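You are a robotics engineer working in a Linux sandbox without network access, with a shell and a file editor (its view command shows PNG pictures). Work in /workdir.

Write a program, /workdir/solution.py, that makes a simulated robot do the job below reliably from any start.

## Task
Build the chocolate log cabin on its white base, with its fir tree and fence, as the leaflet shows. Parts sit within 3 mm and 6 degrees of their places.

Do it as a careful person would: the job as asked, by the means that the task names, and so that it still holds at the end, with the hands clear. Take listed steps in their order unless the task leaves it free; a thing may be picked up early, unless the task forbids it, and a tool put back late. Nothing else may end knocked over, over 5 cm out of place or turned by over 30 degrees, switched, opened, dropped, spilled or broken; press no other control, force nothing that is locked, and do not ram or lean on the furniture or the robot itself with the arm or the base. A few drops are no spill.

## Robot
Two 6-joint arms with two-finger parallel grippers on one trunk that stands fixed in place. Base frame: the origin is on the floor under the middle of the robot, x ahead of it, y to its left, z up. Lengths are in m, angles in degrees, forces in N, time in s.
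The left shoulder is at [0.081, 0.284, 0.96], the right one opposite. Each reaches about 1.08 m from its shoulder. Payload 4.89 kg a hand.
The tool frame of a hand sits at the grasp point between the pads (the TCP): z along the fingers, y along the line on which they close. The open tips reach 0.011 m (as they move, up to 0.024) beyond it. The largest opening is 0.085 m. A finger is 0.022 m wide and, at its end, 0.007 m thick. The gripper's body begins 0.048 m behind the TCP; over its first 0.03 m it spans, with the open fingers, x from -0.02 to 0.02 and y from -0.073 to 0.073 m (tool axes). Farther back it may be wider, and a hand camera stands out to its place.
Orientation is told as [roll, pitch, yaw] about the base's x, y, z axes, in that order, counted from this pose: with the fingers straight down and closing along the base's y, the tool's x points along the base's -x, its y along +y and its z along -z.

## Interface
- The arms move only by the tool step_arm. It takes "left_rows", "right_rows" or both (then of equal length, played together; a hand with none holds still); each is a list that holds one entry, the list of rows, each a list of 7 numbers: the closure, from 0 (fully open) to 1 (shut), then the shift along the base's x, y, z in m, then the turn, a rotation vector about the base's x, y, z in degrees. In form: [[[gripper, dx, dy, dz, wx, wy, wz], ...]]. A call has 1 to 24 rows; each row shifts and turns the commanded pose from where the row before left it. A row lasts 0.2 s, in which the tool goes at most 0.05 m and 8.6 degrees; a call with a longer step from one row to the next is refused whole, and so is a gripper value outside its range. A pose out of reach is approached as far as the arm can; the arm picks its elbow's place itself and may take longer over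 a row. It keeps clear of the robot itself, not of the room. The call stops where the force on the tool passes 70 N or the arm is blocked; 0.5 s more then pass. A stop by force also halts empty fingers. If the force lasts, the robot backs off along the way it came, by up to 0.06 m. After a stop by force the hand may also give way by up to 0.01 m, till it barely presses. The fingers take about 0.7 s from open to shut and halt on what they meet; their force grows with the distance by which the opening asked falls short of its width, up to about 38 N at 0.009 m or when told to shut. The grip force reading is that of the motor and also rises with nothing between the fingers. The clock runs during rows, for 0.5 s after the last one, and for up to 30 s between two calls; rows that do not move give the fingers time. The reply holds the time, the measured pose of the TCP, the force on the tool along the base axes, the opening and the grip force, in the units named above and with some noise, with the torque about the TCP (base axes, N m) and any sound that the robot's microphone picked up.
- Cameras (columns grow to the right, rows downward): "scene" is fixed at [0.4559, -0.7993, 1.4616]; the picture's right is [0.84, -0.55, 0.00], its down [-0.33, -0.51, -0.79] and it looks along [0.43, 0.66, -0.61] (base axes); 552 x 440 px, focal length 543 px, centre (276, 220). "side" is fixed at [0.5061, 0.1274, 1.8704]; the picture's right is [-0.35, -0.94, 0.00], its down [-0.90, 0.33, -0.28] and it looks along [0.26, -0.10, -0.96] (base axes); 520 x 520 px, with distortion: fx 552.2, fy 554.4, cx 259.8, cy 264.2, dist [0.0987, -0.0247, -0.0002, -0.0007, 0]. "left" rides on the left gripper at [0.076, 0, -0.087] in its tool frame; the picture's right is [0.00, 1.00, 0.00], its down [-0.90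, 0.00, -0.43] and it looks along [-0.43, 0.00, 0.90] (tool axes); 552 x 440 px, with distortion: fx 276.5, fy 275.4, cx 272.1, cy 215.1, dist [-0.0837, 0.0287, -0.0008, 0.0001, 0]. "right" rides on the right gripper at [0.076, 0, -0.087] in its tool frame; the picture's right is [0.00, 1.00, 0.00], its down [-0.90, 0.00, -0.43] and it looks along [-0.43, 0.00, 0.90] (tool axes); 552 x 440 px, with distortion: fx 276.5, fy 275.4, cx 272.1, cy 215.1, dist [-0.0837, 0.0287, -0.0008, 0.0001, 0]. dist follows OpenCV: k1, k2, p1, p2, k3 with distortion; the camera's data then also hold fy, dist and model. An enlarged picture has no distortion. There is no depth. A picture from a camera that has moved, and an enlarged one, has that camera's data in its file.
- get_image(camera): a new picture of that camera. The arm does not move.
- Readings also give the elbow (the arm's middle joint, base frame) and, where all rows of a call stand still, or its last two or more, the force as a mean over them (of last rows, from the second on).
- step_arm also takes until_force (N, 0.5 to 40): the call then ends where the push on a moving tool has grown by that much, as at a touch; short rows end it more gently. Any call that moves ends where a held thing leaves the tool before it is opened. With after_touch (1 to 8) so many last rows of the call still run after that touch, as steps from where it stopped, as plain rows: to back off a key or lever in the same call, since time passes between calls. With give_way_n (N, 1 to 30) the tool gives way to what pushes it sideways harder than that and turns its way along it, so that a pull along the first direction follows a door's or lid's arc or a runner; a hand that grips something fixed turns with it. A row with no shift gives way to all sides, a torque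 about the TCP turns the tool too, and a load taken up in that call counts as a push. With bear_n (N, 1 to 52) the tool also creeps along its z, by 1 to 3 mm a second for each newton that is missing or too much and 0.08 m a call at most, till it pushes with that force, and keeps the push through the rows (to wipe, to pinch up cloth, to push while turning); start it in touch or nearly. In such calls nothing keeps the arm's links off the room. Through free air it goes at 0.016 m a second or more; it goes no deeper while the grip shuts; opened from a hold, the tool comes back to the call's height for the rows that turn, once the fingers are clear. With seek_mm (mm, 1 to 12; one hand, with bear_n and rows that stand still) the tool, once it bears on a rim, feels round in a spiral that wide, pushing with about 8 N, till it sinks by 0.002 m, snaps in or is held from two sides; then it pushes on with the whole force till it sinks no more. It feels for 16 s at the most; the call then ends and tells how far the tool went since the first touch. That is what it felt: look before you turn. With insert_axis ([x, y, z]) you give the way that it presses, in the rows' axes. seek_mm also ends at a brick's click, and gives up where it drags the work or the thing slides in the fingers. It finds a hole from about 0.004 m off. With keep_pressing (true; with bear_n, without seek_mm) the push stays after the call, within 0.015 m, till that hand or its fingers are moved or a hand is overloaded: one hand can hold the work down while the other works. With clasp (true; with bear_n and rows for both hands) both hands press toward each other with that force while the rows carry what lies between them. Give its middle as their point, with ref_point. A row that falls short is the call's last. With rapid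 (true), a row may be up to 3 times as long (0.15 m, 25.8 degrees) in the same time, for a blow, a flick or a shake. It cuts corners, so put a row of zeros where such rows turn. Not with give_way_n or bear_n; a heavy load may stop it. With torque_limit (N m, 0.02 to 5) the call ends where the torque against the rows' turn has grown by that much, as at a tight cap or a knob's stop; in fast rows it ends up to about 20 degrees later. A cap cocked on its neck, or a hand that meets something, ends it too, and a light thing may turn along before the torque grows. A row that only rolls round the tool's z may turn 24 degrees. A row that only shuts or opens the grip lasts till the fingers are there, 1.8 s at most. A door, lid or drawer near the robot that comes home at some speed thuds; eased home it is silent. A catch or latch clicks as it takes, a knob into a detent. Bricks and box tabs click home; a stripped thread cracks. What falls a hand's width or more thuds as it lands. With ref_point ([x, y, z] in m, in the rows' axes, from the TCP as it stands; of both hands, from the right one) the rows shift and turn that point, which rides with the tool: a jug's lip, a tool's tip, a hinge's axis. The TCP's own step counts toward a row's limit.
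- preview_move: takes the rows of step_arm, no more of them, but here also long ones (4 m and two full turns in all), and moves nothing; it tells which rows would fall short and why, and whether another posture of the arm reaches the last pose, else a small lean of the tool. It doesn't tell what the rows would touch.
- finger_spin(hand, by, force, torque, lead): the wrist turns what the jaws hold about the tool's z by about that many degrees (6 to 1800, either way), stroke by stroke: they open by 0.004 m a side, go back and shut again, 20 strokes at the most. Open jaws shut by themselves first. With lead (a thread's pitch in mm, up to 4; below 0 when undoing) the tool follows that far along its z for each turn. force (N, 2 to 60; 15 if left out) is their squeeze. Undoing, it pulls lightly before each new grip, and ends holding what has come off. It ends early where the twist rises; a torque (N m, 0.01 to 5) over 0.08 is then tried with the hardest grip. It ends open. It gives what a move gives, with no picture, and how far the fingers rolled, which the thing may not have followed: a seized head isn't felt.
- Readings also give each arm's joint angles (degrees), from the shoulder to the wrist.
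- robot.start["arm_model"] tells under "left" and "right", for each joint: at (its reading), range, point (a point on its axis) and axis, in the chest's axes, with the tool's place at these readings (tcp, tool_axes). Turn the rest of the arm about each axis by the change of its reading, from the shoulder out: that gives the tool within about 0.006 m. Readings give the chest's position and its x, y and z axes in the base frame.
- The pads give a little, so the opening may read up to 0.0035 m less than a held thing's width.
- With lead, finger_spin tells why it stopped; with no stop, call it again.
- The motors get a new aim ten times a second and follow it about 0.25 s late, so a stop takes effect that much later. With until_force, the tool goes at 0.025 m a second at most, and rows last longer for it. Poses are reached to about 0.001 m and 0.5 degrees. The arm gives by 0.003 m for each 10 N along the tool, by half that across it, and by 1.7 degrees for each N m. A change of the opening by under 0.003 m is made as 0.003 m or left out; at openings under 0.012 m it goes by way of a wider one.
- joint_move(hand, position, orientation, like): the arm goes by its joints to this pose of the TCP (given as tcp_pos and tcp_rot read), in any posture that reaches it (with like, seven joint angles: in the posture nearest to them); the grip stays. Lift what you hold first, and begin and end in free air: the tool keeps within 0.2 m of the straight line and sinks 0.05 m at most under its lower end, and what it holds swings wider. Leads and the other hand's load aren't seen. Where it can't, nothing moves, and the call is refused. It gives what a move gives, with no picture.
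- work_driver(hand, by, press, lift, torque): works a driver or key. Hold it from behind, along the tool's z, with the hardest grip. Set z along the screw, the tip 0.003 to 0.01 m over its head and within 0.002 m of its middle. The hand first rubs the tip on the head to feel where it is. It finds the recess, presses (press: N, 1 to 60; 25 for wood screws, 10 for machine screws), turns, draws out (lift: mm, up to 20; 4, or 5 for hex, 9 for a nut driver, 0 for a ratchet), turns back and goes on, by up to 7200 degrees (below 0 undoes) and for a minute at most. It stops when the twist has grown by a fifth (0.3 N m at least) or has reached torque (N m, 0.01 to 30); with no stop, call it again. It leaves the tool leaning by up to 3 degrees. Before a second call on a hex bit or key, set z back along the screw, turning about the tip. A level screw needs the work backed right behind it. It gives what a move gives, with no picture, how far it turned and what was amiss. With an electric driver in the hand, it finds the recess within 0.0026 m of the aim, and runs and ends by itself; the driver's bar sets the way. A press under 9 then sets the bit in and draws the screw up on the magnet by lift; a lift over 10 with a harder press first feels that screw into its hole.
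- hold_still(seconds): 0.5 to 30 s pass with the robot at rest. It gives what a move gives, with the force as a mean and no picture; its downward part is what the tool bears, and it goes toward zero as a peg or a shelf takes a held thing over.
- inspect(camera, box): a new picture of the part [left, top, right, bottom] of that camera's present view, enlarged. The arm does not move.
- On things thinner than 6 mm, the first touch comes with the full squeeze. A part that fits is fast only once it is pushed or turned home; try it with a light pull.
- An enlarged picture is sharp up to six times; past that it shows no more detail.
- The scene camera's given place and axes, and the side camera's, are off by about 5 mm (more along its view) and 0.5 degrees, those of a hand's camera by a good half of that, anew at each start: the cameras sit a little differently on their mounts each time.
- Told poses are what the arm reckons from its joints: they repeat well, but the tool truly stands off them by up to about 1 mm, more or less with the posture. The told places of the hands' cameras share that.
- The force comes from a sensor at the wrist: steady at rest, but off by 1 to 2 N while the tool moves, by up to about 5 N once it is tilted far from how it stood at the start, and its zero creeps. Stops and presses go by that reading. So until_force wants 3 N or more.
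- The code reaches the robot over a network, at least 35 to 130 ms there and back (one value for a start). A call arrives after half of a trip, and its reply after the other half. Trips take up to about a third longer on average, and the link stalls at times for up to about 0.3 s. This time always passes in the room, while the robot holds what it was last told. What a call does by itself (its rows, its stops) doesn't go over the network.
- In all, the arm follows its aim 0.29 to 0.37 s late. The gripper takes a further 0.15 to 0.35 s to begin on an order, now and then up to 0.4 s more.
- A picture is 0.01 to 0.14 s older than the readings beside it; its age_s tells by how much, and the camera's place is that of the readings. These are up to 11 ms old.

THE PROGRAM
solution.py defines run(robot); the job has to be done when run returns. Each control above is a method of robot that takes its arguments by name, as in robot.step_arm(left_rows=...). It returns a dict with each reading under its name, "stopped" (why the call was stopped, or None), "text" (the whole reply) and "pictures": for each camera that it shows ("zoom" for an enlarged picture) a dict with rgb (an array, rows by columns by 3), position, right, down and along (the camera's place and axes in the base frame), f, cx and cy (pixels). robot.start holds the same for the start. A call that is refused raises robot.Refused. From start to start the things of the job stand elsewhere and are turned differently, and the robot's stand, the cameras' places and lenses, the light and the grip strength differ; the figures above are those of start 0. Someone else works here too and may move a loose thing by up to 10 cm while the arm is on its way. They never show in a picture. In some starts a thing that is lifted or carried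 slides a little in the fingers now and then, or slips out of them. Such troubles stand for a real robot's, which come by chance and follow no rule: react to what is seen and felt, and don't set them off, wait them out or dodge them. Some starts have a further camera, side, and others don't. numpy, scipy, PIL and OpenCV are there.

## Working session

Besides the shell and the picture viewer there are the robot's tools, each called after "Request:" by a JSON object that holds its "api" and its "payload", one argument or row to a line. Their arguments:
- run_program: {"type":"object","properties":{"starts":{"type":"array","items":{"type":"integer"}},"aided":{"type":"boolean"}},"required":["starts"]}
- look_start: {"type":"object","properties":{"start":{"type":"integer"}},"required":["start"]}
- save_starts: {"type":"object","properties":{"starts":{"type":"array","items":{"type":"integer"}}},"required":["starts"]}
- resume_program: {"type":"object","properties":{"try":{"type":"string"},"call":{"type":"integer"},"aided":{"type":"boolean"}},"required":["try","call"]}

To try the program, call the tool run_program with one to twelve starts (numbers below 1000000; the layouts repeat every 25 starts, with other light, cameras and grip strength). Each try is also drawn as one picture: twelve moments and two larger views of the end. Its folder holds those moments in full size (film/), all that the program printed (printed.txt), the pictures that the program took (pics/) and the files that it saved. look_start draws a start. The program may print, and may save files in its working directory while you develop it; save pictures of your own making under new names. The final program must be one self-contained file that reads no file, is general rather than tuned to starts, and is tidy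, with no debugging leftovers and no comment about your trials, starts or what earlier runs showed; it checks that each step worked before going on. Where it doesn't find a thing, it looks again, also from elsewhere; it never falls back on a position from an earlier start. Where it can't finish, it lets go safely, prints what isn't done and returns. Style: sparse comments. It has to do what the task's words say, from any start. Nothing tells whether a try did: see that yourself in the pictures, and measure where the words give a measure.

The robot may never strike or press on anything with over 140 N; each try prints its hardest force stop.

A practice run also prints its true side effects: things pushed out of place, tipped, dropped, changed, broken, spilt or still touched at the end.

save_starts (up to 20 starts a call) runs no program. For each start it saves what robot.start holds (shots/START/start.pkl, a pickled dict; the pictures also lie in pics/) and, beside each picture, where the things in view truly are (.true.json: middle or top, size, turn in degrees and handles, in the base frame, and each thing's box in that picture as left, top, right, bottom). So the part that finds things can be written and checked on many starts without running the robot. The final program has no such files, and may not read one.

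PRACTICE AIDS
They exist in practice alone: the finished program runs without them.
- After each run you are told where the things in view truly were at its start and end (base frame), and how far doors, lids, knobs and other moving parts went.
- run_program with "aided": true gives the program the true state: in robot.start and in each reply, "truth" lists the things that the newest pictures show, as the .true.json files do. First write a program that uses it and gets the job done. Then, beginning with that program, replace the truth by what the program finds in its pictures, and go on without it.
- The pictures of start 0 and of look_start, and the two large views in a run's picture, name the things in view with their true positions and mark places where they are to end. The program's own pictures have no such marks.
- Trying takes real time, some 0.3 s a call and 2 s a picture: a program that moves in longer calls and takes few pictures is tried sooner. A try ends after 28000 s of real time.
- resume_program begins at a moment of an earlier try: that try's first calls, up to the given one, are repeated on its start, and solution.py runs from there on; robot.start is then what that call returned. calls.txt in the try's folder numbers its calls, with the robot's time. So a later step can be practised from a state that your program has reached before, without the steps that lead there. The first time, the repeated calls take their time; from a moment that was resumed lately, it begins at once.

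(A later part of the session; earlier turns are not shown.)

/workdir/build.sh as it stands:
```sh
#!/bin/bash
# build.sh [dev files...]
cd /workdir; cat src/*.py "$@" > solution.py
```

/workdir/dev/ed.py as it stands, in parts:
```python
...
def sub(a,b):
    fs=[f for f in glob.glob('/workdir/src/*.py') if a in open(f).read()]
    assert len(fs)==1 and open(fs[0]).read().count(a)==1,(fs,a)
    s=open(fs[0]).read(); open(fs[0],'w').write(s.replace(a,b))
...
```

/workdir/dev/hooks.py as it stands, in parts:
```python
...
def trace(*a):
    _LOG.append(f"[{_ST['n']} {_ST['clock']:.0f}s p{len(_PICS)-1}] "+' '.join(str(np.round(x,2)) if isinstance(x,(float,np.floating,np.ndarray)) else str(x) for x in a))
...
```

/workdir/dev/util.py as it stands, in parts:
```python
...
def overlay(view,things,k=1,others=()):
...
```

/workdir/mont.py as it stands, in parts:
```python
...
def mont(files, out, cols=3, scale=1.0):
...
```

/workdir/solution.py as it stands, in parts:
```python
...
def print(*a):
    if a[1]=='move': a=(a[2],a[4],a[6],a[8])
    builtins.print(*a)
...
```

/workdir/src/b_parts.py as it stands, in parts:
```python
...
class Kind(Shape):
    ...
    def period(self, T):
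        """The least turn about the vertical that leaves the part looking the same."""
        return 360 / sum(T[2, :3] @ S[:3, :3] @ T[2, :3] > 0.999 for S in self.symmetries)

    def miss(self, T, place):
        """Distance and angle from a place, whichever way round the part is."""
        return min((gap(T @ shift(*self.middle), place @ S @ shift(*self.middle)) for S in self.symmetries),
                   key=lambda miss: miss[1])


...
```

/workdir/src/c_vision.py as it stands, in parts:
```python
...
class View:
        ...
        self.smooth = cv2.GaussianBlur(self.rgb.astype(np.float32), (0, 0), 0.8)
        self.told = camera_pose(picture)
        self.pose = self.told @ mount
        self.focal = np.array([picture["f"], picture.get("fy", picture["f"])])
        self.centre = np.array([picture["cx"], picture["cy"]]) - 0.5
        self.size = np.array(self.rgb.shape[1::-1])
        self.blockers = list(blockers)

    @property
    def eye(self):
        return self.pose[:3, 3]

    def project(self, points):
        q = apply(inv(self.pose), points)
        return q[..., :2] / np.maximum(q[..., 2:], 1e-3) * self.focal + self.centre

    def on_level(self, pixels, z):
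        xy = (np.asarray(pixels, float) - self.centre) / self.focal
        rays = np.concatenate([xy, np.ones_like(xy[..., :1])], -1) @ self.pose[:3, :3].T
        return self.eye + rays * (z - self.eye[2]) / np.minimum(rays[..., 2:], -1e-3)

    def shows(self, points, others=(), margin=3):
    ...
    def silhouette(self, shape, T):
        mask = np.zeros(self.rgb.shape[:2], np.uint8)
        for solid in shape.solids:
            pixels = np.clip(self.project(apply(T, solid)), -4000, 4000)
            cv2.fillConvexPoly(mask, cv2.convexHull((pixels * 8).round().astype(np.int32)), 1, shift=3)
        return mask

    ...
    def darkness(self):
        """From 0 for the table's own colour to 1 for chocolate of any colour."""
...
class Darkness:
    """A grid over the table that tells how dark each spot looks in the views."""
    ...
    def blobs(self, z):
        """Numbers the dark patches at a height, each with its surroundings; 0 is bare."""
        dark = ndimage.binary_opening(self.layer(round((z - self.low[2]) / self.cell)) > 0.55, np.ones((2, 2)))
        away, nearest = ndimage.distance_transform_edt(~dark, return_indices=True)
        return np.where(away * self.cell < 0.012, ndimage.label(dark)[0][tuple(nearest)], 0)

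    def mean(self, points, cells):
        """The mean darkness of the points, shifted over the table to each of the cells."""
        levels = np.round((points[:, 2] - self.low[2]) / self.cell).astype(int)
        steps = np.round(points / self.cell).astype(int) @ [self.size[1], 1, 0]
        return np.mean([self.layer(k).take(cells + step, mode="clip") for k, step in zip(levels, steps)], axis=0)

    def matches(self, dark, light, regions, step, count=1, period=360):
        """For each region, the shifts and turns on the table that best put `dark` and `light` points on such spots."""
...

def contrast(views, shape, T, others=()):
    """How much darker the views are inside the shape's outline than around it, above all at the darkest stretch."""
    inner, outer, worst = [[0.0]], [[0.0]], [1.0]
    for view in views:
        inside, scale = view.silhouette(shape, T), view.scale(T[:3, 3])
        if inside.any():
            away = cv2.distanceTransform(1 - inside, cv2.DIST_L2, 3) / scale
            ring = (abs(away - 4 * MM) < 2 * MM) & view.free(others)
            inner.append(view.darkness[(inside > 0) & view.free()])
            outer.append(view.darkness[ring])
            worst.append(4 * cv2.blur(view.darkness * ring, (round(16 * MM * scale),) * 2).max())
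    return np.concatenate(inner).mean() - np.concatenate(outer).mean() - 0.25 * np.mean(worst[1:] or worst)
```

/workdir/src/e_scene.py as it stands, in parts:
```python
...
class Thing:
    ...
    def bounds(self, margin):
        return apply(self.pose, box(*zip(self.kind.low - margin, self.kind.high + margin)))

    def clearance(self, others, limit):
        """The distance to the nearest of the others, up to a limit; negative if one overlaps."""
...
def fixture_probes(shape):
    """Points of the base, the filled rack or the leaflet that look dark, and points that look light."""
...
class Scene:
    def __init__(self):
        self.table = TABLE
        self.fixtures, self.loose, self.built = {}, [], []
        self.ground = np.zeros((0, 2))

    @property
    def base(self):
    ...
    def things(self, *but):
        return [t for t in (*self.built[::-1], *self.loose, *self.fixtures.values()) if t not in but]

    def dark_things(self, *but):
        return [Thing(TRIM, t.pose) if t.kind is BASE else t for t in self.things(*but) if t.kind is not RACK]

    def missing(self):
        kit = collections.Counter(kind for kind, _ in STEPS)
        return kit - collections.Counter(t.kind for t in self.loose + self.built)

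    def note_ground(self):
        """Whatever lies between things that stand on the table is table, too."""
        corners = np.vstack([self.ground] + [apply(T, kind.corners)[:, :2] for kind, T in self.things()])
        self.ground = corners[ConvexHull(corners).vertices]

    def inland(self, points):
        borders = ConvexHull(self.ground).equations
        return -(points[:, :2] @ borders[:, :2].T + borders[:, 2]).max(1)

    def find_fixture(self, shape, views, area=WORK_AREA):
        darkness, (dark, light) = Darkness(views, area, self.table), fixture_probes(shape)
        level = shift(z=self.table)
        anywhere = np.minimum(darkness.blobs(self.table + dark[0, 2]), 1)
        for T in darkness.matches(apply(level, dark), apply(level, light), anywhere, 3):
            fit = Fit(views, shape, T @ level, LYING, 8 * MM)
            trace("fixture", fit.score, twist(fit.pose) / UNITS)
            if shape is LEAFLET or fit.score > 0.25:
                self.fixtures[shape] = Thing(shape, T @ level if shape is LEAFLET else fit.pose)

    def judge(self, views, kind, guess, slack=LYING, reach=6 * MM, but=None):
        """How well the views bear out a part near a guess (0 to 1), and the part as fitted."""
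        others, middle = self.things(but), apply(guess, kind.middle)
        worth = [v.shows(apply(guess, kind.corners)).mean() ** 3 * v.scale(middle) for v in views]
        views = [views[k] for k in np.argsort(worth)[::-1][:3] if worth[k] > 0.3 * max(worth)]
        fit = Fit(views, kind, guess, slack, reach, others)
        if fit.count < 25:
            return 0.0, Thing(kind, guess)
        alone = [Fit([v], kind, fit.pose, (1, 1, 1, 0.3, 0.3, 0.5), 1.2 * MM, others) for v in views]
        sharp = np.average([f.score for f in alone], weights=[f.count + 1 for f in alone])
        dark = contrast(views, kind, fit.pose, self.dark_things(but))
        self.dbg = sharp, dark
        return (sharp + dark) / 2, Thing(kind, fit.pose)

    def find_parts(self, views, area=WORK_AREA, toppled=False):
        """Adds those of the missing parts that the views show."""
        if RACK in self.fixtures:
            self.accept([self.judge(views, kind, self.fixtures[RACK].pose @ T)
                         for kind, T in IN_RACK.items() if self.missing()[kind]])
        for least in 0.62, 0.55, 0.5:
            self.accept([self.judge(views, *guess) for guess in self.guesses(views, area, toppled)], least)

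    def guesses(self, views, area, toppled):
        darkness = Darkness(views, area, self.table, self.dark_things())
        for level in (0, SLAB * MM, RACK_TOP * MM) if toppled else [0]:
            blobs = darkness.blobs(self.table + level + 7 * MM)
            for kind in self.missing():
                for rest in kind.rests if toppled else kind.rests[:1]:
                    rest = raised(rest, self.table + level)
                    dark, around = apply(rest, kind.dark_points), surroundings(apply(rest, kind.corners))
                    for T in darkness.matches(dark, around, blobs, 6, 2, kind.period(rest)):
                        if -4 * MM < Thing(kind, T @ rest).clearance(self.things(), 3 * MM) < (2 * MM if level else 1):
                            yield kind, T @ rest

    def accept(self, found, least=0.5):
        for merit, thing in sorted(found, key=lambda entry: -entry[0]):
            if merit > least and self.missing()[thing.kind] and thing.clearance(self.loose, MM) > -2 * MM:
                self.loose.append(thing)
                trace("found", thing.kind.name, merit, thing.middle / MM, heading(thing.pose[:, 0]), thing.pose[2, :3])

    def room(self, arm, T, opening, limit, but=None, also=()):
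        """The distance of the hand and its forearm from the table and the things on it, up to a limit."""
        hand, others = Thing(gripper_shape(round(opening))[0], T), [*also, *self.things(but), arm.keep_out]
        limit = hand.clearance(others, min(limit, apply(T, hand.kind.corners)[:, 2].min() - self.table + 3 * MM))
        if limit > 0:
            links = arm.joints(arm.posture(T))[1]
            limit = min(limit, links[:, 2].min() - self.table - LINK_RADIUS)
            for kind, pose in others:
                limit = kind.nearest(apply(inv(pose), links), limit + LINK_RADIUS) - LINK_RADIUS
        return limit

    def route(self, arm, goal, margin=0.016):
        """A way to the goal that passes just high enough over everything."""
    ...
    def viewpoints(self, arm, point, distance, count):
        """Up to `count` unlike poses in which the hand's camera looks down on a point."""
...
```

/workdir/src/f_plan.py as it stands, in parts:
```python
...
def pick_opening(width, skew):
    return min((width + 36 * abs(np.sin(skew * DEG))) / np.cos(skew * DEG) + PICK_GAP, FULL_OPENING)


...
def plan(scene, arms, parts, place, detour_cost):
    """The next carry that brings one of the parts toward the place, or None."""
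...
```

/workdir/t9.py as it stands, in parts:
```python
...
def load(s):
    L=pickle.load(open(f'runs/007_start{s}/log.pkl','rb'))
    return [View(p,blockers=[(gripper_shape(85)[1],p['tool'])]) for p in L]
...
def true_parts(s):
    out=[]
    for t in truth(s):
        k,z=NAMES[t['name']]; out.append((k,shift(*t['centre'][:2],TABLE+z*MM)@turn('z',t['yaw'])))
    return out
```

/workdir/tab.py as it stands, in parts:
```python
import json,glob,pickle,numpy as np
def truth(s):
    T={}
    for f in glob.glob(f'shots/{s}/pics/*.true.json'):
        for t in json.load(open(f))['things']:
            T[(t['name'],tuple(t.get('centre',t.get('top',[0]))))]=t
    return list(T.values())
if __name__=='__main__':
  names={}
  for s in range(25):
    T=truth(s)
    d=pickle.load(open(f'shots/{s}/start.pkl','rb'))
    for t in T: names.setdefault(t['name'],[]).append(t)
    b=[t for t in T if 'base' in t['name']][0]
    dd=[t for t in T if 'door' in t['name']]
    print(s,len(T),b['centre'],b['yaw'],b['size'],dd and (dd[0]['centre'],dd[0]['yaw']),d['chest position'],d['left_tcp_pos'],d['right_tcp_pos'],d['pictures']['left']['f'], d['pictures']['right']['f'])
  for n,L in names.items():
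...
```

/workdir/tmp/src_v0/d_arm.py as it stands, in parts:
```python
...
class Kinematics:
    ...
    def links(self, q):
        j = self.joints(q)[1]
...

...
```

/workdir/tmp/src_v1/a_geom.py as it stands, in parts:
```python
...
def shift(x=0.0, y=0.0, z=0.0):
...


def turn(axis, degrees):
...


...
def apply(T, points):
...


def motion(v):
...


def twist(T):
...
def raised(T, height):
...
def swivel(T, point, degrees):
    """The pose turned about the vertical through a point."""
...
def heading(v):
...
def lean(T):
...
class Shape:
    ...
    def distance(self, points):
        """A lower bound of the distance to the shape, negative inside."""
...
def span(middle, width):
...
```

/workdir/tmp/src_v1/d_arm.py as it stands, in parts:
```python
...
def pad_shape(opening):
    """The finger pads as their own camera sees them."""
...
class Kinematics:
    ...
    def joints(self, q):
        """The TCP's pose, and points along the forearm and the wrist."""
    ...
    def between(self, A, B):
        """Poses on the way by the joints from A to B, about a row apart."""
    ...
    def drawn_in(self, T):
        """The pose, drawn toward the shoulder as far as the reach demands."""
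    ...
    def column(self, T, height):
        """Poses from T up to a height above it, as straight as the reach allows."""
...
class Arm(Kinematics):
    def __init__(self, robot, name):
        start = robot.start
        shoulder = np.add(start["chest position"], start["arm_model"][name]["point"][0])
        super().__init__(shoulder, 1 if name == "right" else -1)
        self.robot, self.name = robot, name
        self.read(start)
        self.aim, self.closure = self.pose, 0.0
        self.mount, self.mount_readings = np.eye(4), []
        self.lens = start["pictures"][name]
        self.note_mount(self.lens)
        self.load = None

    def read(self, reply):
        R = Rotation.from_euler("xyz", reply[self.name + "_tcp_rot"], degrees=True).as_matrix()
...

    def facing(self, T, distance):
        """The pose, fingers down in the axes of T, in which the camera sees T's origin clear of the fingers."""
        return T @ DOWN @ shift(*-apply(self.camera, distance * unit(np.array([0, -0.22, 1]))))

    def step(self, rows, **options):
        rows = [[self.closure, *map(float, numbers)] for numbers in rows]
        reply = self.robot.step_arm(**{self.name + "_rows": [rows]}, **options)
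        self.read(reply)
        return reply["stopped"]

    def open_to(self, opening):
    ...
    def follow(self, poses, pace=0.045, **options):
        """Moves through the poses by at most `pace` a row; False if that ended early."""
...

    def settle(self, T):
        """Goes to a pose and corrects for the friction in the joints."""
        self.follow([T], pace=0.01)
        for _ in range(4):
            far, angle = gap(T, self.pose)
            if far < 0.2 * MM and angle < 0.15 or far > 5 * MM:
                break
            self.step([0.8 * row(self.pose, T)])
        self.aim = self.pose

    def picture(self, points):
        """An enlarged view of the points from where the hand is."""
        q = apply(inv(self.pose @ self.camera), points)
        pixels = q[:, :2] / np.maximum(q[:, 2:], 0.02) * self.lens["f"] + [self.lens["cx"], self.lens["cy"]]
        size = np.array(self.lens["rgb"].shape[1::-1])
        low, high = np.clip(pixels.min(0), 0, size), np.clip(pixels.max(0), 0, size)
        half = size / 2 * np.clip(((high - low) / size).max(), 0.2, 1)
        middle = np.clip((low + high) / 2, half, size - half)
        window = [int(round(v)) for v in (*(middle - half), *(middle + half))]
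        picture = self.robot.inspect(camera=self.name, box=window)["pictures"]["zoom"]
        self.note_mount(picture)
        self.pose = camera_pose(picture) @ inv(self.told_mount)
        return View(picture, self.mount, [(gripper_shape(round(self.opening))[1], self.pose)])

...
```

```bash
cd /workdir && python - <<'E'
import sys; sys.path.insert(0,'/workdir')
from dev.ed import *
between('    def settle(self, T):','    def picture(self','''    def settle(self, T, within=0.3 * MM):
        """Goes to a pose and corrects for the friction in the joints."""
        if np.dot(gap(T, self.aim), (1 / MM, 1)) > 2:
            self.follow([T], pace=0.005, until_force=6)
        for _ in range(3):
            far, angle = gap(T, self.pose)
            if max(far, angle * MM) < within or far > 4 * MM or angle > 3:
                break
            self.step([0.8 * row(self.pose, T)])
        self.aim = self.pose
        return gap(T, self.pose)[0] < 1.5 * MM

''')
sub('''    def facing(self, T, distance):''','''    @property
    def held(self):
        return Thing(self.load.kind, self.pose @ self.load.pose)

    def facing(self, T, distance):''')
sub('''        self.ground = np.zeros((0, 2))
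''','''        self.ground = np.zeros((0, 2))
        self.elbow_room = 0.63
''')
sub('''        self.ground = corners[ConvexHull(corners).vertices]
''','''        self.ground = corners[ConvexHull(corners).vertices]

    def elbow_room(self, arm):
        """How far out to its side an arm may swing: no further than it needs for the things seen there."""
        return 0.21 + (-arm.side * self.ground[:, 1]).max(initial=abs(arm.shoulder[1]))
''')
sub('''        self.elbow_room = 0.63
''','')
sub('''            limit = min(limit, links[:, 2].min() - self.table - LINK_RADIUS)
''','''            limit = min(limit, links[:, 2].min() - self.table - LINK_RADIUS,
                        self.elbow_room(arm) + (arm.side * links[:, 1]).min() - LINK_RADIUS)
''')
between('    def find_fixture(','    def judge(','''    def find_fixture(self, shape, views, area=WORK_AREA):
        darkness, (dark, light) = Darkness(views, area, self.table), fixture_probes(shape)
        level = shift(z=self.table)
        anywhere = np.minimum(darkness.blobs(self.table + dark[0, 2]), 1)
        for T in darkness.matches(apply(level, dark), apply(level, light), anywhere, 3):
            fit = Fit(views, shape, T @ level, LYING, 8 * MM)
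            trace("fixture", fit.score, twist(fit.pose) / UNITS)
            if shape is LEAFLET or fit.score > 0.25:
                self.put_fixture(shape, T @ level if shape is LEAFLET else fit.pose)

    def put_fixture(self, shape, T):
        fixture = self.fixtures.setdefault(shape, Thing(shape, T))
        fixture.pose = shift(*T[:3, 3]) @ turn("z", heading(T[:, 0]))
        for part, (_, place) in zip(self.built, STEPS):
            part.pose = self.base.pose @ place

''')
between('    def find_parts(','    def guesses(','''    def find_parts(self, views, area=WORK_AREA):
        """Adds those of the missing parts that the views show."""
        if RACK in self.fixtures:
            self.accept([self.judge(views, kind, self.fixtures[RACK].pose @ T)
                         for kind, T in IN_RACK.items() if self.missing()[kind]])
        for least, toppled in (0.6, False), (0.53, False), (0.47, True):
            if self.missing():
                self.accept([self.judge(views, *guess) for guess in self.guesses(views, area, toppled)], least)

    def revise(self, views, area=WORK_AREA):
        """Brings what the views show up to date."""
        def plain(thing):
            corners = apply(thing.pose, thing.kind.corners)
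            return sum(view.shows(corners).mean() > 0.9 for view in views) > 0

        if plain(self.base):
            fit = Fit(views, BASE, self.base.pose, LYING, 6 * MM, self.things(self.base))
            trace("  revise base", fit.score, twist(inv(self.base.pose) @ fit.pose) / UNITS)
            if fit.score > 0.3:
                self.put_fixture(BASE, fit.pose)
            else:
                self.find_fixture(BASE, views)
        for part in list(filter(plain, self.loose)):
            merit, seen = self.judge(views, part.kind, part.pose, but=part)
            if merit > 0.42:
                part.pose = seen.pose
            else:
                trace("  gone", part.kind.name, merit, part.middle / MM)
                self.loose.remove(part)
        if any(kind in IN_RACK for kind in self.missing()):
            self.find_fixture(RACK, views)
        self.find_parts(views, area)
        self.note_ground()

''')
E
cat > src/g_build.py <<'E'
# ---------------------------------------------------------------- the job

TILES = {"right": [(0.72, -0.58), (0.97, -0.58), (0.97, -0.3), (0.97, -0.03), (0.72, -0.03), (0.72, -0.3)],
         "left": [(0.72, 0.5), (0.99, 0.5), (0.99, 0.24), (0.72, 0.24)]}
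HOVER = 0.06
IN_FINGERS = 4, 0.2, 4, 0.4, 6, 0.3
SEATED = 2, 2, 1.5, 2, 2, 2
MOST_TRIES = 8


class GiveUp(Exception):
    pass


class Setback(Exception):
    """Things aren't as believed around the spot that this carries."""


class Builder:
    def __init__(self, robot):
        self.arms = [Arm(robot, name) for name in HANDS]
        self.scene = Scene()

    # moving about

    def travel(self, arm, goal):
        for other in self.arms:
            if other is not arm and gap(other.aim, other.home)[0] > 0.01:
                self.go(other, other.home)
        self.go(arm, goal)

    def go(self, arm, goal):
        for _ in range(3):
            way = self.scene.route(arm, goal) or self.scene.route(arm, goal, 2 * MM)
            if not way:
                break
            arrived = arm.follow(way)
            self.check_grip(arm)
            if arrived:
                return
            trace("  NOT ARRIVED", twist(inv(goal) @ arm.pose) / UNITS, arm.force)
            arm.follow(arm.column(arm.aim, 0.03)[1:])
        raise GiveUp("the %s arm has no free way" % arm.name)

    def check_grip(self, arm):
        if arm.load and (arm.dropped or arm.grip_force < 5):
            spot, arm.load = arm.held.middle, None
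            trace("  SLIPPED", spot / MM)
            raise Setback(spot)

    # looking

    def sweep(self):
        views = []
        for arm in self.arms:
            arm.open_to(FULL_OPENING)
            for x, y in TILES[arm.name]:
                slant = turn("y", -18 * (x > 0.9)) @ turn("x", -15 * arm.side * (abs(y) > 0.4))
                self.travel(arm, arm.facing(shift(x, y, TABLE) @ slant, 0.42))
                views.append((arm, arm.picture(np.array(box(span(x, 0.38), span(y, 0.42), [TABLE])))))
        return views

    def look_around(self, arm, points, distance, count):
        views = []
        for T in self.scene.viewpoints(arm, points.mean(0), distance, count):
            self.travel(arm, T)
            if not views:
                arm.open_to(FULL_OPENING)
            views.append(arm.picture(points))
        return views

    def calibrate(self, arm):
        base = self.scene.base
        base_views, finger_views = self.look_around(arm, base.bounds(0.015), 0.29, 7), []
        self.travel(arm, arm.facing(shift(0.8, arm.shoulder[1], TABLE), 0.36))
        for opening in 85, 42:
            arm.open_to(opening)
            view = arm.picture(Thing(pad_shape(opening), arm.pose).bounds(5 * MM))
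            view.blockers = []
            finger_views.append((view, arm.pose, arm.opening))
        pose = arm.calibrate(base_views, base.pose, finger_views)
        if pose is not None:
            base.pose, self.scene.table = pose, pose[2, 3]
        return pose is not None

    def survey(self):
        scene, waiting = self.scene, self.arms[::-1]
        for _ in range(4):
            seen = self.sweep()
            views = [view for _, view in seen]
            for shape in BASE, LEAFLET:
                scene.find_fixture(shape, views)
            while BASE in scene.fixtures and waiting and self.calibrate(waiting[0]):
                waiting.pop(0)
            if not waiting:
                for arm, view in seen:
                    view.pose = view.told @ arm.mount
                scene.find_fixture(RACK, views)
                scene.find_parts(views)
                scene.note_ground()
                return
        raise GiveUp("the base was not found")

    def nearest_arm(self, spot):
        return min(self.arms, key=lambda arm: np.linalg.norm(spot - arm.shoulder))

    def review(self, spot):
        """Looks at the surroundings of a spot, and over the whole table if a part is still missing."""
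        low, high = spot[:2] - 0.17, spot[:2] + 0.17
        around = np.array(box(*zip(low, high), [TABLE]))
        self.scene.revise(self.look_around(self.nearest_arm(spot), around, 0.34, 4), (low - 0.05, high + 0.05))
        if self.scene.missing():
            self.search()

    def search(self):
        trace("SEARCH", [kind.name for kind in self.scene.missing()])
        self.scene.revise([view for _, view in self.sweep()])

    def refit_base(self, views, others):
        base = self.scene.base
        fit = Fit(views, BASE, base.pose, (1.5, 1.5, 0.4, 0.05, 0.05, 0.5), 3 * MM, others + self.scene.things(base))
        trace("  base", fit.score, fit.count, twist(inv(base.pose) @ fit.pose) / UNITS)
        if fit.score > 0.3:
            self.scene.put_fixture(BASE, fit.pose)
        return fit.score > 0.3

    def refit(self, arm, part, reach):
        """Looks at a loose part from where the hand is; False if it isn't about where it was."""
        merit, seen = self.scene.judge([arm.picture(part.bounds(0.012))], part.kind, part.pose, reach=reach, but=part)
        trace("  refit", merit, np.array(self.scene.dbg), twist(inv(part.pose) @ seen.pose) / UNITS)
        if merit > 0.38:
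            part.pose = seen.pose
        return merit > 0.38

    # taking and leaving

    def take(self, move):
        arm, part = move.arm, move.part
        grasps = grasps_of(part.kind)
        grasp, width = grasps.poses[move.grasp], grasps.widths[move.grasp]

        def tool():
            return swivel(part.pose @ grasp, apply(part.pose, grasps.spots[move.grasp]), move.skew)

        def approach():
            arm.follow(arm.column(tool(), HOVER)[::-1], pace=0.02, until_force=5)
            trace("  down", twist(inv(tool()) @ arm.pose) / UNITS, arm.force)
            return gap(arm.pose, tool())[0] < 3 * MM

        self.travel(arm, arm.column(tool(), HOVER)[-1])
        arm.open_to(pick_opening(width, move.skew))
        if not self.refit(arm, part, 6 * MM):
            raise Setback(part.middle)
        if approach() and self.refit(arm, part, 3 * MM) and arm.settle(tool(), 0.6 * MM):
            arm.open_to(width - SQUEEZE)
            off = twist(inv(grasp) @ inv(part.pose) @ arm.pose) * [1, 0, 1, 0, 1, 0] * (move.skew == 0)
            trace("  shut", arm.opening - width, arm.grip_force, arm.force, off / UNITS)
            if abs(arm.opening - width) < 2.5 and arm.grip_force > 8:
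                arm.load, arm.dropped = Thing(part.kind, inv(grasp @ motion(off))), False
                self.scene.loose.remove(part)
            else:
                arm.open_to(pick_opening(width, move.skew))
        arm.follow(arm.column(arm.aim, 0.03 if arm.load else HOVER)[1:], pace=0.01)
        self.check_grip(arm)
        if not arm.load:
            raise Setback(part.middle)

    def check_load(self, arm):
        """Finds how the part sits in the fingers now."""
        view, pads = arm.picture(arm.held.bounds(0.012)), at(z=15)
        fits = [Fit([view], *arm.held, IN_FINGERS, reach, about=arm.pose @ pads,
                    start=arm.pose @ pads @ turn("y", pitch) @ inv(pads) @ arm.load.pose)
                for pitch, reach in ((0, 2 * MM), (0, 7 * MM), (-8, 6 * MM), (8, 6 * MM))]
        fit = max(fits, key=lambda fit: fit.score + 0.02 * (fit is fits[0]))
        trace("  load", np.array([f.score for f in fits]), fit.count, twist(inv(arm.pose @ pads) @ fit.pose @ inv(arm.load.pose) @ pads) / UNITS, arm.opening, arm.grip_force)
        if fit.score > 0.2:
            arm.load.pose = inv(arm.pose) @ fit.pose
        return view

    def lower(self, arm, goal, early, push):
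        """Lowers the held part onto its goal; returns how far above that it came to rest."""
        tool, free = goal @ inv(arm.load.pose), arm.force[2]
        trace("  above", twist(inv(goal) @ arm.held.pose) / UNITS, arm.force)
        arm.follow([raised(tool, early or -2.5 * MM)], pace=0.003, until_force=push)
        self.check_grip(arm)
        trace("  touch", twist(inv(goal) @ arm.held.pose) / UNITS, arm.force)
        if arm.force[2] - free > 3:
            arm.follow([raised(arm.pose, 0.8 * MM)])
        return arm.pose[2, 3] - tool[2, 3]

    def let_go(self, arm):
        arm.open_to(arm.opening + RELEASE_GAP)
        arm.load = None
        arm.follow(arm.column(arm.aim, HOVER)[1:], pace=0.015)

    def set_down(self, arm, goal):
        kind = arm.load.kind
        self.travel(arm, arm.column(goal @ inv(arm.load.pose), 0.03)[-1])
        self.check_load(arm)
        arm.settle(arm.drawn_in(raised(goal @ inv(arm.load.pose), 0.015)))
        self.lower(arm, goal, 0, 4)
        self.let_go(arm)
        self.scene.loose.append(Thing(kind, goal))

    def fit_in(self, move):
        """Brings the held part home; False if it wouldn't go."""
        arm, scene, kind = move.arm, self.scene, move.part.kind
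        place = inv(scene.base.pose) @ move.goal

        def above(height):
            return arm.drawn_in(raised(scene.base.pose @ place @ inv(arm.load.pose), kind.entry + height))

        self.travel(arm, above(0.02))
        for nudge in (0, 0), (0, 0), (1, 1), (-1, -1), (1, -1), (-1, 1):
            views = [self.check_load(arm), arm.picture(scene.base.bounds(5 * MM))]
            if not self.refit_base(views, [arm.held]):
                return False
            goal = at(*nudge) @ scene.base.pose @ place
            if not arm.settle(at(*nudge) @ above(2 * MM)):
                self.check_grip(arm)
                return False
            if self.lower(arm, goal, move.early, 6 if kind.glide else 4) < max(kind.glide, move.early) + 2 * MM:
                return True
            arm.follow([above(0.012)], pace=0.008)
            self.check_grip(arm)
        return False

    def check_seat(self, arm):
        part, scene = self.scene.built[-1], self.scene
        views = [arm.picture(part.bounds(8 * MM)), arm.picture(scene.base.bounds(5 * MM))]
        self.refit_base(views, [])
        fit = Fit(views, *part, SEATED, 3 * MM, scene.things(part))
        trace("  seated", fit.score, fit.count, twist(inv(part.pose) @ fit.pose) / UNITS)

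    def advance(self, tries):
        scene = self.scene
        kind, place = STEPS[len(scene.built)]
        parts = [part for part in scene.loose if part.kind is kind]
        if not parts:
            if tries > 3:
                raise GiveUp("no %s was found" % kind.name)
            return self.search()
        move = plan(scene, self.arms, parts, scene.base.pose @ place, 11 * tries)
        if move is None:
            raise GiveUp("no arm can bring the %s to its place" % kind.name)
        trace("MOVE", len(scene.built), kind.name, move.arm.name, move.cost, move.skew, move.early / MM, move.final, move.part.middle / MM, lean(move.goal @ grasps_of(kind).poses[move.grasp]), grasps_of(kind).spots[move.grasp] / MM)
        self.take(move)
        self.check_load(move.arm)
        if not move.final:
            self.set_down(move.arm, move.goal)
        elif self.fit_in(move):
            scene.built.append(Thing(kind, scene.base.pose @ place))
            self.let_go(move.arm)
            self.check_seat(move.arm)
        else:
            self.set_down(move.arm, move.part.pose)
            raise Setback(scene.base.middle)

    def build(self):
        scene, tries = self.scene, collections.Counter()
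        self.survey()
        while len(scene.built) < len(STEPS):
            tries[len(scene.built)] += 1
            if tries[len(scene.built)] > MOST_TRIES:
                raise GiveUp("one step failed again and again")
            try:
                self.advance(tries[len(scene.built)])
            except Setback as setback:
                trace("SETBACK", setback.args[0] / MM)
                self.review(*setback.args)
        self.look_around(self.arms[1], scene.base.bounds(0.03) + 0.04 * UP, 0.3, 5)

    def withdraw(self):
        for arm in self.arms:
            self.go(arm, arm.home)


def run(robot):
    builder = Builder(robot)
    try:
        builder.build()
    except GiveUp as reason:
        print("Not finished:", reason)
    builder.withdraw()


E
python - <<'E'
import sys; sys.path.insert(0,'/workdir')
from dev.ed import *
sub('''        self.load = None

    def read''','''        self.load, self.dropped = None, False

    def read''')
sub('''        self.read(reply)
        return reply["stopped"]''','''        self.read(reply)
        self.dropped |= "left the tool" in (reply["stopped"] or "")
        return reply["stopped"]''')
E
cat > t20.py <<'E'
from t9 import *
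import time,dev.util as U
U.trace=lambda *a:0
for s in map(int,sys.argv[1:]):
    V=load(s); S=Scene(); t=time.time()
    for k in BASE,LEAFLET,RACK: S.find_fixture(k,V)
    S.find_parts(V); bad=[]
    for k,T in true_parts(s):
        if k=='base': bad.append(np.round(np.array(gap(T,S.base.pose))*[1000,1],1)); continue
        m=min([KINDS[k].miss(p.pose,T) for p in S.loose if p.kind.name==k] or [(9,9)])
        if m[0]>.008 or m[1]>4: bad.append((k,round(m[0]*1000),round(m[1])))
    print(s,len(S.fixtures),{k.name:n for k,n in S.missing().items()},bad,round(time.time()-t),flush=True)
E
export OMP_NUM_THREADS=1 OPENBLAS_NUM_THREADS=1; python t20.py 0 1 2 3 4 5 > tmp/p0.txt 2>&1 & python t20.py 8 9 11 18 20 23 > tmp/p1.txt 2>&1; wait; cat tmp/p[01].txt
```

```text
0 3 {'long log': 1, 'short log': 1, 'roof': 1} [array([1.8, 0.1]), ('long log', 2, 56), ('short log', 109, 48), ('short log', 4, 31), ('long log', 3, 31), ('long log', 87, 34), ('short log', 3, 31), ('long log', 2, 56), ('roof', 9000, 9)] 28
1 3 {} [array([2.8, 0.1]), ('chimney', 1, 5)] 11
2 3 {} [array([1.2, 0.6]), ('long log', 5, 31)] 13
3 3 {'long log': 2} [array([1.4, 0. ]), ('long log', 185, 69), ('long log', 5, 31), ('long log', 202, 12)] 16
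4 3 {} [array([2.1, 0. ]), ('short log', 1, 31)] 20
5 3 {'long log': 2, 'gable': 1} [array([4.4, 0.4]), ('long log', 4, 31), ('long log', 147, 85), ('long log', 214, 21), ('gable', 291, 4)] 28
8 3 {} [array([6.6, 0.1])] 32
9 3 {} [array([4.4, 0.3])] 24
11 3 {'gable': 1} [array([5.1, 0.4]), ('gable', 120, 33)] 24
18 3 {'long log': 1, 'short log': 1, 'gable': 1} [array([4.4, 0.2]), ('long log', 61, 4), ('short log', 310, 51), ('gable', 402, 86), ('gable', 288, 64), ('roof', 3, 180)] 23
20 3 {} [array([4. , 0.4])] 11
23 3 {} [array([2.6, 0.3]), ('long log', 3, 31), ('long log', 4, 31), ('long log', 4, 31)] 15
```

```bash
cd /workdir && python - <<'E'
import sys; sys.path.insert(0,'/workdir')
from dev.ed import *
sub('def find_parts(self, views, area=WORK_AREA):','def find_parts(self, views, area=WORK_AREA, toppled=False):')
sub('for least, toppled in (0.6, False), (0.53, False), (0.47, True):','for least in 0.6, 0.52, 0.45:')
sub('''        self.find_parts(views, area)
''','''        self.find_parts(views, area, toppled=True)
''')
sub('sorted(found, key=lambda entry: -entry[0])','sorted(found, key=lambda entry: 0.03 * (lean(entry[1].pose) > 10) - entry[0])')
between('        alone = [Fit([v]','        self.dbg','''        alone = [Fit([v], kind, fit.pose, (1.5, 1.5, 1, 0.3, 0.3, 0.5), 2.4 * MM, others) for v in views]
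        darks = [contrast(v, kind, f.pose, self.dark_things(but)) for v, f in zip(views, alone)]
        sharp, dark = np.average([[f.score for f in alone], darks], 1, [f.count + 1 for f in alone])
''')
between('def contrast(',None,'''def contrast(view, shape, T, others=()):
    """How much darker the view is inside the shape's outline than around it, above all at the darkest stretch."""
    inside, scale = view.silhouette(shape, T), view.scale(T[:3, 3])
    ring = (abs(cv2.distanceTransform(1 - inside, cv2.DIST_L2, 3) / scale - 4 * MM) < 2 * MM) & view.free(others)
    inner, outer = view.darkness[(inside > 0) & view.free()], view.darkness[ring]
    worst = cv2.blur(view.darkness * ring, (round(16 * MM * scale),) * 2).max()
    return inner.sum() / (len(inner) + 1) - outer.sum() / (len(outer) + 1) - worst


''')
sub('''    def miss(self, T, place):''','''    def doubles(self, T):
        """The poses that are hard to tell from this one at a distance."""
        if len(self.symmetries) == 1:
            return [T @ turn("z", 180)]
        if not self.reversible:
            return []
        level = shift(*T[:2, 3], apply(T, self.corners)[:, 2].min())
        axis = np.argmin(abs(T[2, :3]) - [0.3, 0, 0])
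        poses = [level @ turn("z", heading(T[:, axis]) - heading(rest[:, axis]) + yaw) @ rest
                 for rest in self.rests for yaw in np.arange(0, self.period(rest), 90)]
        size = np.ptp(apply(T, self.corners), axis=0)
        return [P for P in poses if self.miss(P, T)[1] > 10 and abs(size[2] - np.ptp(apply(P, self.corners)[:, 2])) < 8 * MM
                and (abs(P[:3, 0] @ T[:3, 0]) > 0.9 or self.radius < 0.03)]

    def miss(self, T, place):''')
between('    def refit(self, arm, part, reach):','    # taking and leaving','''    def refit(self, arm, part, reach, doubles=()):
        """Looks at a loose part from where the hand is, and tells whether it still lies as it did."""
        view, before = arm.picture(part.bounds(0.012)), part.pose
        found = [self.scene.judge([view], part.kind, T, reach=reach, but=part) for T in (before, *doubles)]
        merit, seen = max(found, key=lambda entry: entry[0] - 0.01 * (lean(entry[1].pose) > 10))
        trace("  refit", np.array([f[0] for f in found]), twist(inv(part.pose) @ seen.pose) / UNITS)
        if merit < 0.38:
            raise Setback(part.middle)
        part.pose = seen.pose
        return gap(before, part.pose)[1] < 8

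''')
between('''        def approach():''','    def check_load','''        self.travel(arm, arm.column(tool(), HOVER)[-1])
        arm.open_to(pick_opening(width, move.skew))
        if not self.refit(arm, part, 6 * MM, part.kind.doubles(part.pose)):
            return False
        arm.follow(arm.column(tool(), HOVER)[::-1], pace=0.02, until_force=5)
        trace("  down", twist(inv(tool()) @ arm.pose) / UNITS, arm.force)
        if gap(arm.pose, tool())[0] > 3 * MM or not self.refit(arm, part, 3 * MM) or not arm.settle(tool(), 0.6 * MM):
            raise Setback(part.middle)
        arm.open_to(width - SQUEEZE)
        off = twist(inv(grasp) @ inv(part.pose) @ arm.pose) * [1, 0, 1, 0, 1, 0] * (move.skew == 0)
        trace("  shut", arm.opening - width, arm.grip_force, arm.force, off / UNITS)
        if abs(arm.opening - width) > 2.5 or arm.grip_force < 8:
            arm.open_to(pick_opening(width, move.skew))
            raise Setback(part.middle)
        arm.load, arm.dropped = Thing(part.kind, inv(grasp @ motion(off))), False
        self.scene.loose.remove(part)
        arm.follow(arm.column(arm.aim, 0.025)[1:], pace=0.008)
        self.check_grip(arm)
        return True

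''')
sub('''        self.take(move)
''','''        if not self.take(move):
            return
''')
sub('''        low, high = spot[:2] - 0.17''','''        for arm in self.arms:
            if arm.aim[2, 3] < TABLE + 0.2:
                arm.follow(arm.column(arm.aim, HOVER)[1:], pace=0.02)
        low, high = spot[:2] - 0.17''')
E
python - <<'E'
import sys; sys.path.insert(0,'/workdir')
from dev.util import *
for k in LONG_LOG,GABLE,ROOF,CHIMNEY,DOOR,FENCE,LOWER_TREE,UPPER_TREE:
    print(k.name,[(np.round(r[2,:3],2),k.period(r)) for r in k.rests],[len(k.doubles(at(1,2,3,33)@r)) for r in k.rests])
E
export OMP_NUM_THREADS=1 OPENBLAS_NUM_THREADS=1; python t20.py 0 1 2 3 4 5 > tmp/p0.txt 2>&1 & python t20.py 8 9 11 18 20 23 > tmp/p1.txt 2>&1; wait; cat tmp/p[01].txt;  ./build.sh dev/hooks.py
```

```text
0 3 {'short log': 2} [array([1.8, 0.1]), ('short log', 131, 45), ('short log', 96, 8)] 14
1 3 {} [array([2.8, 0.1]), ('chimney', 1, 5)] 11
2 3 {} [array([1.2, 0.6])] 11
3 3 {'long log': 2} [array([1.4, 0. ]), ('long log', 185, 69), ('long log', 202, 12)] 11
4 3 {} [array([2.1, 0. ])] 13
5 3 {'long log': 2, 'gable': 1, 'fence': 1} [array([4.4, 0.4]), ('long log', 147, 85), ('long log', 214, 21), ('gable', 291, 4)] 19
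8 3 {} [array([6.6, 0.1])] 17
9 3 {} [array([4.4, 0.3])] 14
11 3 {'gable': 1} [array([5.1, 0.4]), ('gable', 120, 33)] 15
18 3 {'long log': 1, 'short log': 1} [array([4.4, 0.2]), ('long log', 61, 4), ('short log', 310, 51), ('gable', 271, 26), ('roof', 3, 180)] 16
20 3 {} [array([4. , 0.4])] 12
23 3 {'long log': 1} [array([2.6, 0.3]), ('long log', 76, 34)] 14Traceback (most recent call last):
  File "<stdin>", line 4, in <module>
  File "/workdir/src/b_parts.py", line 119, in doubles
    if not self.reversible:
           ^^^^^^^^^^^^^^^
AttributeError: 'Kind' object has no attribute 'reversible'
```

```bash
cd /workdir && python - <<'E'
import sys; sys.path.insert(0,'/workdir')
from dev.ed import *
sub('        if not self.reversible:','        if len(self.symmetries) == 2:')
from dev.util import *
for k in LONG_LOG,GABLE,ROOF,CHIMNEY,DOOR,FENCE,LOWER_TREE,UPPER_TREE:
    print(k.name,[(np.round(r[2,:3],2),k.period(r)) for r in k.rests],[len(k.doubles(at(1,2,3,33)@r)) for r in k.rests])
E
cat > t21.py <<'E'
from t9 import *
import time,dev.util as U
U.trace=lambda *a:0
ims=[]
for s in map(int,sys.argv[1:]):
    V=load(s); S=Scene()
    for k in BASE,LEAFLET,RACK: S.find_fixture(k,V)
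    S.find_parts(V)
    for k,T in true_parts(s):
        if k=='base': continue
        m=min([KINDS[k].miss(p.pose,T) for p in S.loose if p.kind.name==k] or [(9,9)])
        if m[0]>.008:
            r=S.judge(V,KINDS[k],T); print(s,k,T[:2,3],round(r[0],2),np.round(S.dbg,2),round(r[1].clearance(S.things(),.01),4),[ (kk.name) for kk,G in S.guesses(V,WORK_AREA,False) if gap(G,T)[0]<.02])
            v=max(V,key=lambda v:v.shows(apply(T,KINDS[k].corners)).mean()**3*v.scale(T[:3,3])); c=v.project(T[:3,3]).astype(int)
            for im in overlay(v,[r[1]]),cv2.cvtColor((v.darkness*255).astype(np.uint8),8): ims.append(cv2.resize(cv2.getRectSubPix(im,(140,140),tuple(map(float,c))),None,fx=2,fy=2))
mont(ims,'tmp/a.png',6,1)
E
python t21.py 0 3 5 11 18 23; ./build.sh dev/hooks.py
```

```text
long log [(array([0., 0., 1.]), np.float64(180.0)), (array([0.  , 0.52, 0.85]), np.float64(360.0)), (array([-0.  , -0.83,  0.56]), np.float64(360.0)), (array([1., 0., 0.]), np.float64(180.0)), (array([-0., -1.,  0.]), np.float64(180.0))] [5, 5, 5, 1, 5]
gable [(array([0., 0., 1.]), np.float64(180.0)), (array([ 0.  ,  1.  , -0.09]), np.float64(360.0)), (array([ 0.52,  0.  , -0.85]), np.float64(360.0))] [0, 0, 0]
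roof [(array([0., 0., 1.]), np.float64(360.0)), (array([-1.,  0.,  0.]), np.float64(360.0)), (array([1., 0., 0.]), np.float64(360.0)), (array([ 0.08, -0.67, -0.74]), np.float64(360.0)), (array([ 0.08,  0.67, -0.74]), np.float64(360.0)), (array([ 0.11,  0.  , -0.99]), np.float64(360.0))] [1, 1, 1, 1, 1, 1]
chimney [(array([0., 0., 1.]), np.float64(90.0)), (array([0., 1., 0.]), np.float64(180.0))] [2, 2]
door [(array([0., 0., 1.]), np.float64(180.0)), (array([1., 0., 0.]), np.float64(360.0)), (array([0., 1., 0.]), np.float64(360.0)), (array([-0.,  0., -1.]), np.float64(180.0))] [0, 0, 0, 0]
fence [(array([0., 0., 1.]), np.float64(180.0)), (array([0., 1., 0.]), np.float64(360.0)), (array([-0.,  0., -1.]), np.float64(180.0))] [0, 0, 0]
lower tree half [(array([0., 0., 1.]), np.float64(180.0)), (array([0.64, 0.  , 0.77]), np.float64(360.0)), (array([-0., -1.,  0.]), np.float64(360.0)), (array([ 0.94,  0.  , -0.33]), np.float64(360.0))] [0, 0, 0, 0]
upper tree half [(array([0., 0., 1.]), np.float64(180.0)), (array([0., 1., 0.]), np.float64(360.0)), (array([ 0.94,  0.  , -0.33]), np.float64(360.0))] [0, 0, 0]
0 short log [0.67 0.35] 0.39 [0.36 0.43] 0.01 ['short log']
0 short log [0.78 0.33] 0.35 [0.32 0.37] 0.01 ['short log']
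3 long log [1.   0.04] 0.39 [0.4  0.38] 0.01 ['long log']
3 long log [0.67 0.04] 0.5 [0.43 0.57] 0.01 ['long log']
5 long log [1.03 0.28] 0.43 [0.28 0.57] 0.01 ['long log', 'gable']
5 long log [0.95 0.42] 0.42 [0.39 0.44] 0.01 ['long log', 'gable']
5 gable [0.99 0.1 ] 0.32 [0.3  0.35] 0.01 ['long log', 'long log', 'gable', 'gable']
11 gable [0.97 0.27] 0.36 [0.45 0.27] 0.01 ['gable', 'gable']
18 long log [0.77 0.14] 0.52 [0.36 0.69] 0.01 ['long log', 'short log']
18 short log [ 0.71 -0.01] 0.74 [0.53 0.96] -0.0056 []
18 gable [0.97 0.3 ] 0.44 [0.45 0.42] 0.01 ['long log', 'short log']
23 long log [0.65 0.14] 0.44 [0.35 0.52] 0.01 ['long log']
```

View /workdir/tmp/a.png

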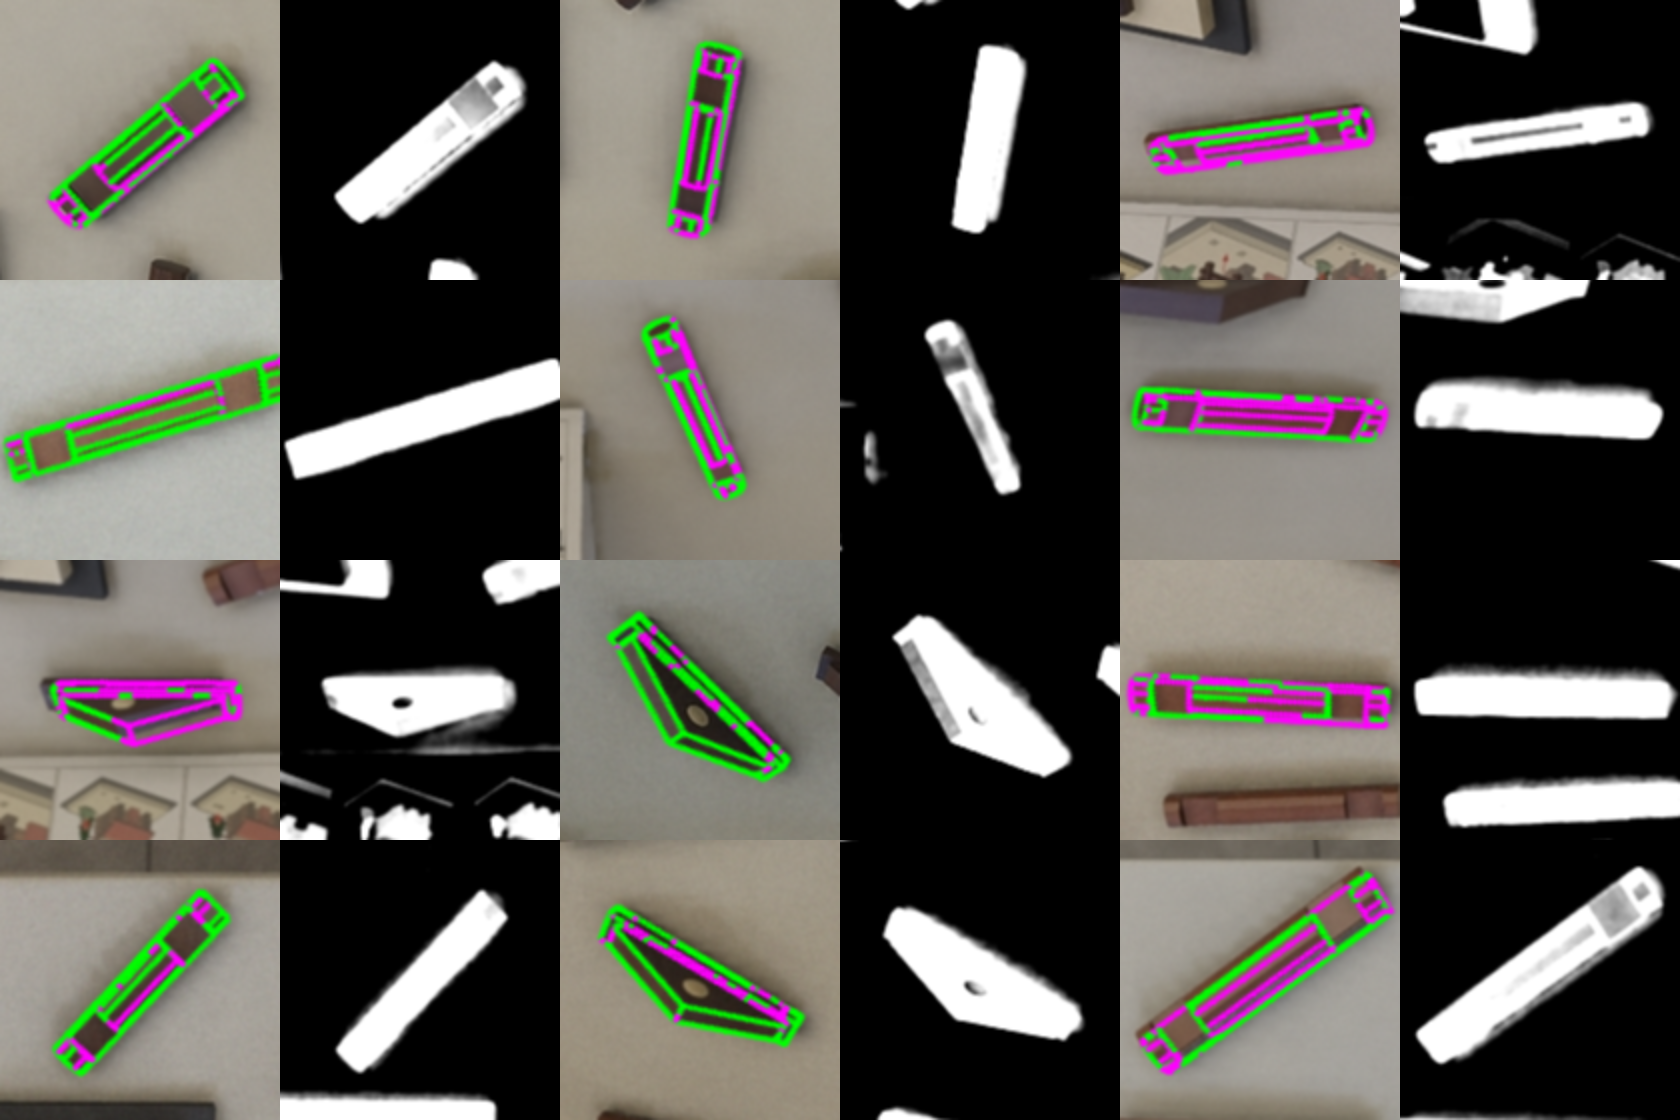

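```bash
cd /workdir && python - <<'E'
import sys; sys.path.insert(0,'/workdir')
from dev.ed import *
between('    ring = (abs(cv2',None,'''    away, around = cv2.distanceTransform(1 - inside, cv2.DIST_L2, 3) / scale / MM, view.free(others)
    inner, outer = view.darkness[(inside > 0) & view.free()], view.darkness[(abs(away - 4) < 2) & around]
    worst = cv2.blur(view.darkness * (abs(away - 9) < 2) * around, (round(16 * MM * scale),) * 2).max()
    return inner.sum() / (len(inner) + 1) - outer.sum() / (len(outer) + 1) - worst


''')
E
export OMP_NUM_THREADS=1 OPENBLAS_NUM_THREADS=1; python t20.py 0 3 5 > tmp/p0.txt 2>&1 & python t20.py 11 18 23 > tmp/p1.txt 2>&1; wait; cat tmp/p[01].txt;  ./build.sh dev/hooks.py
```

```text
0 3 {} [array([1.8, 0.1])] 13
3 3 {} [array([1.4, 0. ])] 10
5 3 {'gable': 1} [array([4.4, 0.4]), ('gable', 291, 4)] 13
11 3 {'gable': 1} [array([5.1, 0.4]), ('gable', 120, 33)] 12
18 3 {'short log': 1} [array([4.4, 0.2]), ('short log', 310, 51), ('gable', 271, 26), ('roof', 3, 180)] 15
23 3 {} [array([2.6, 0.3])] 10
```

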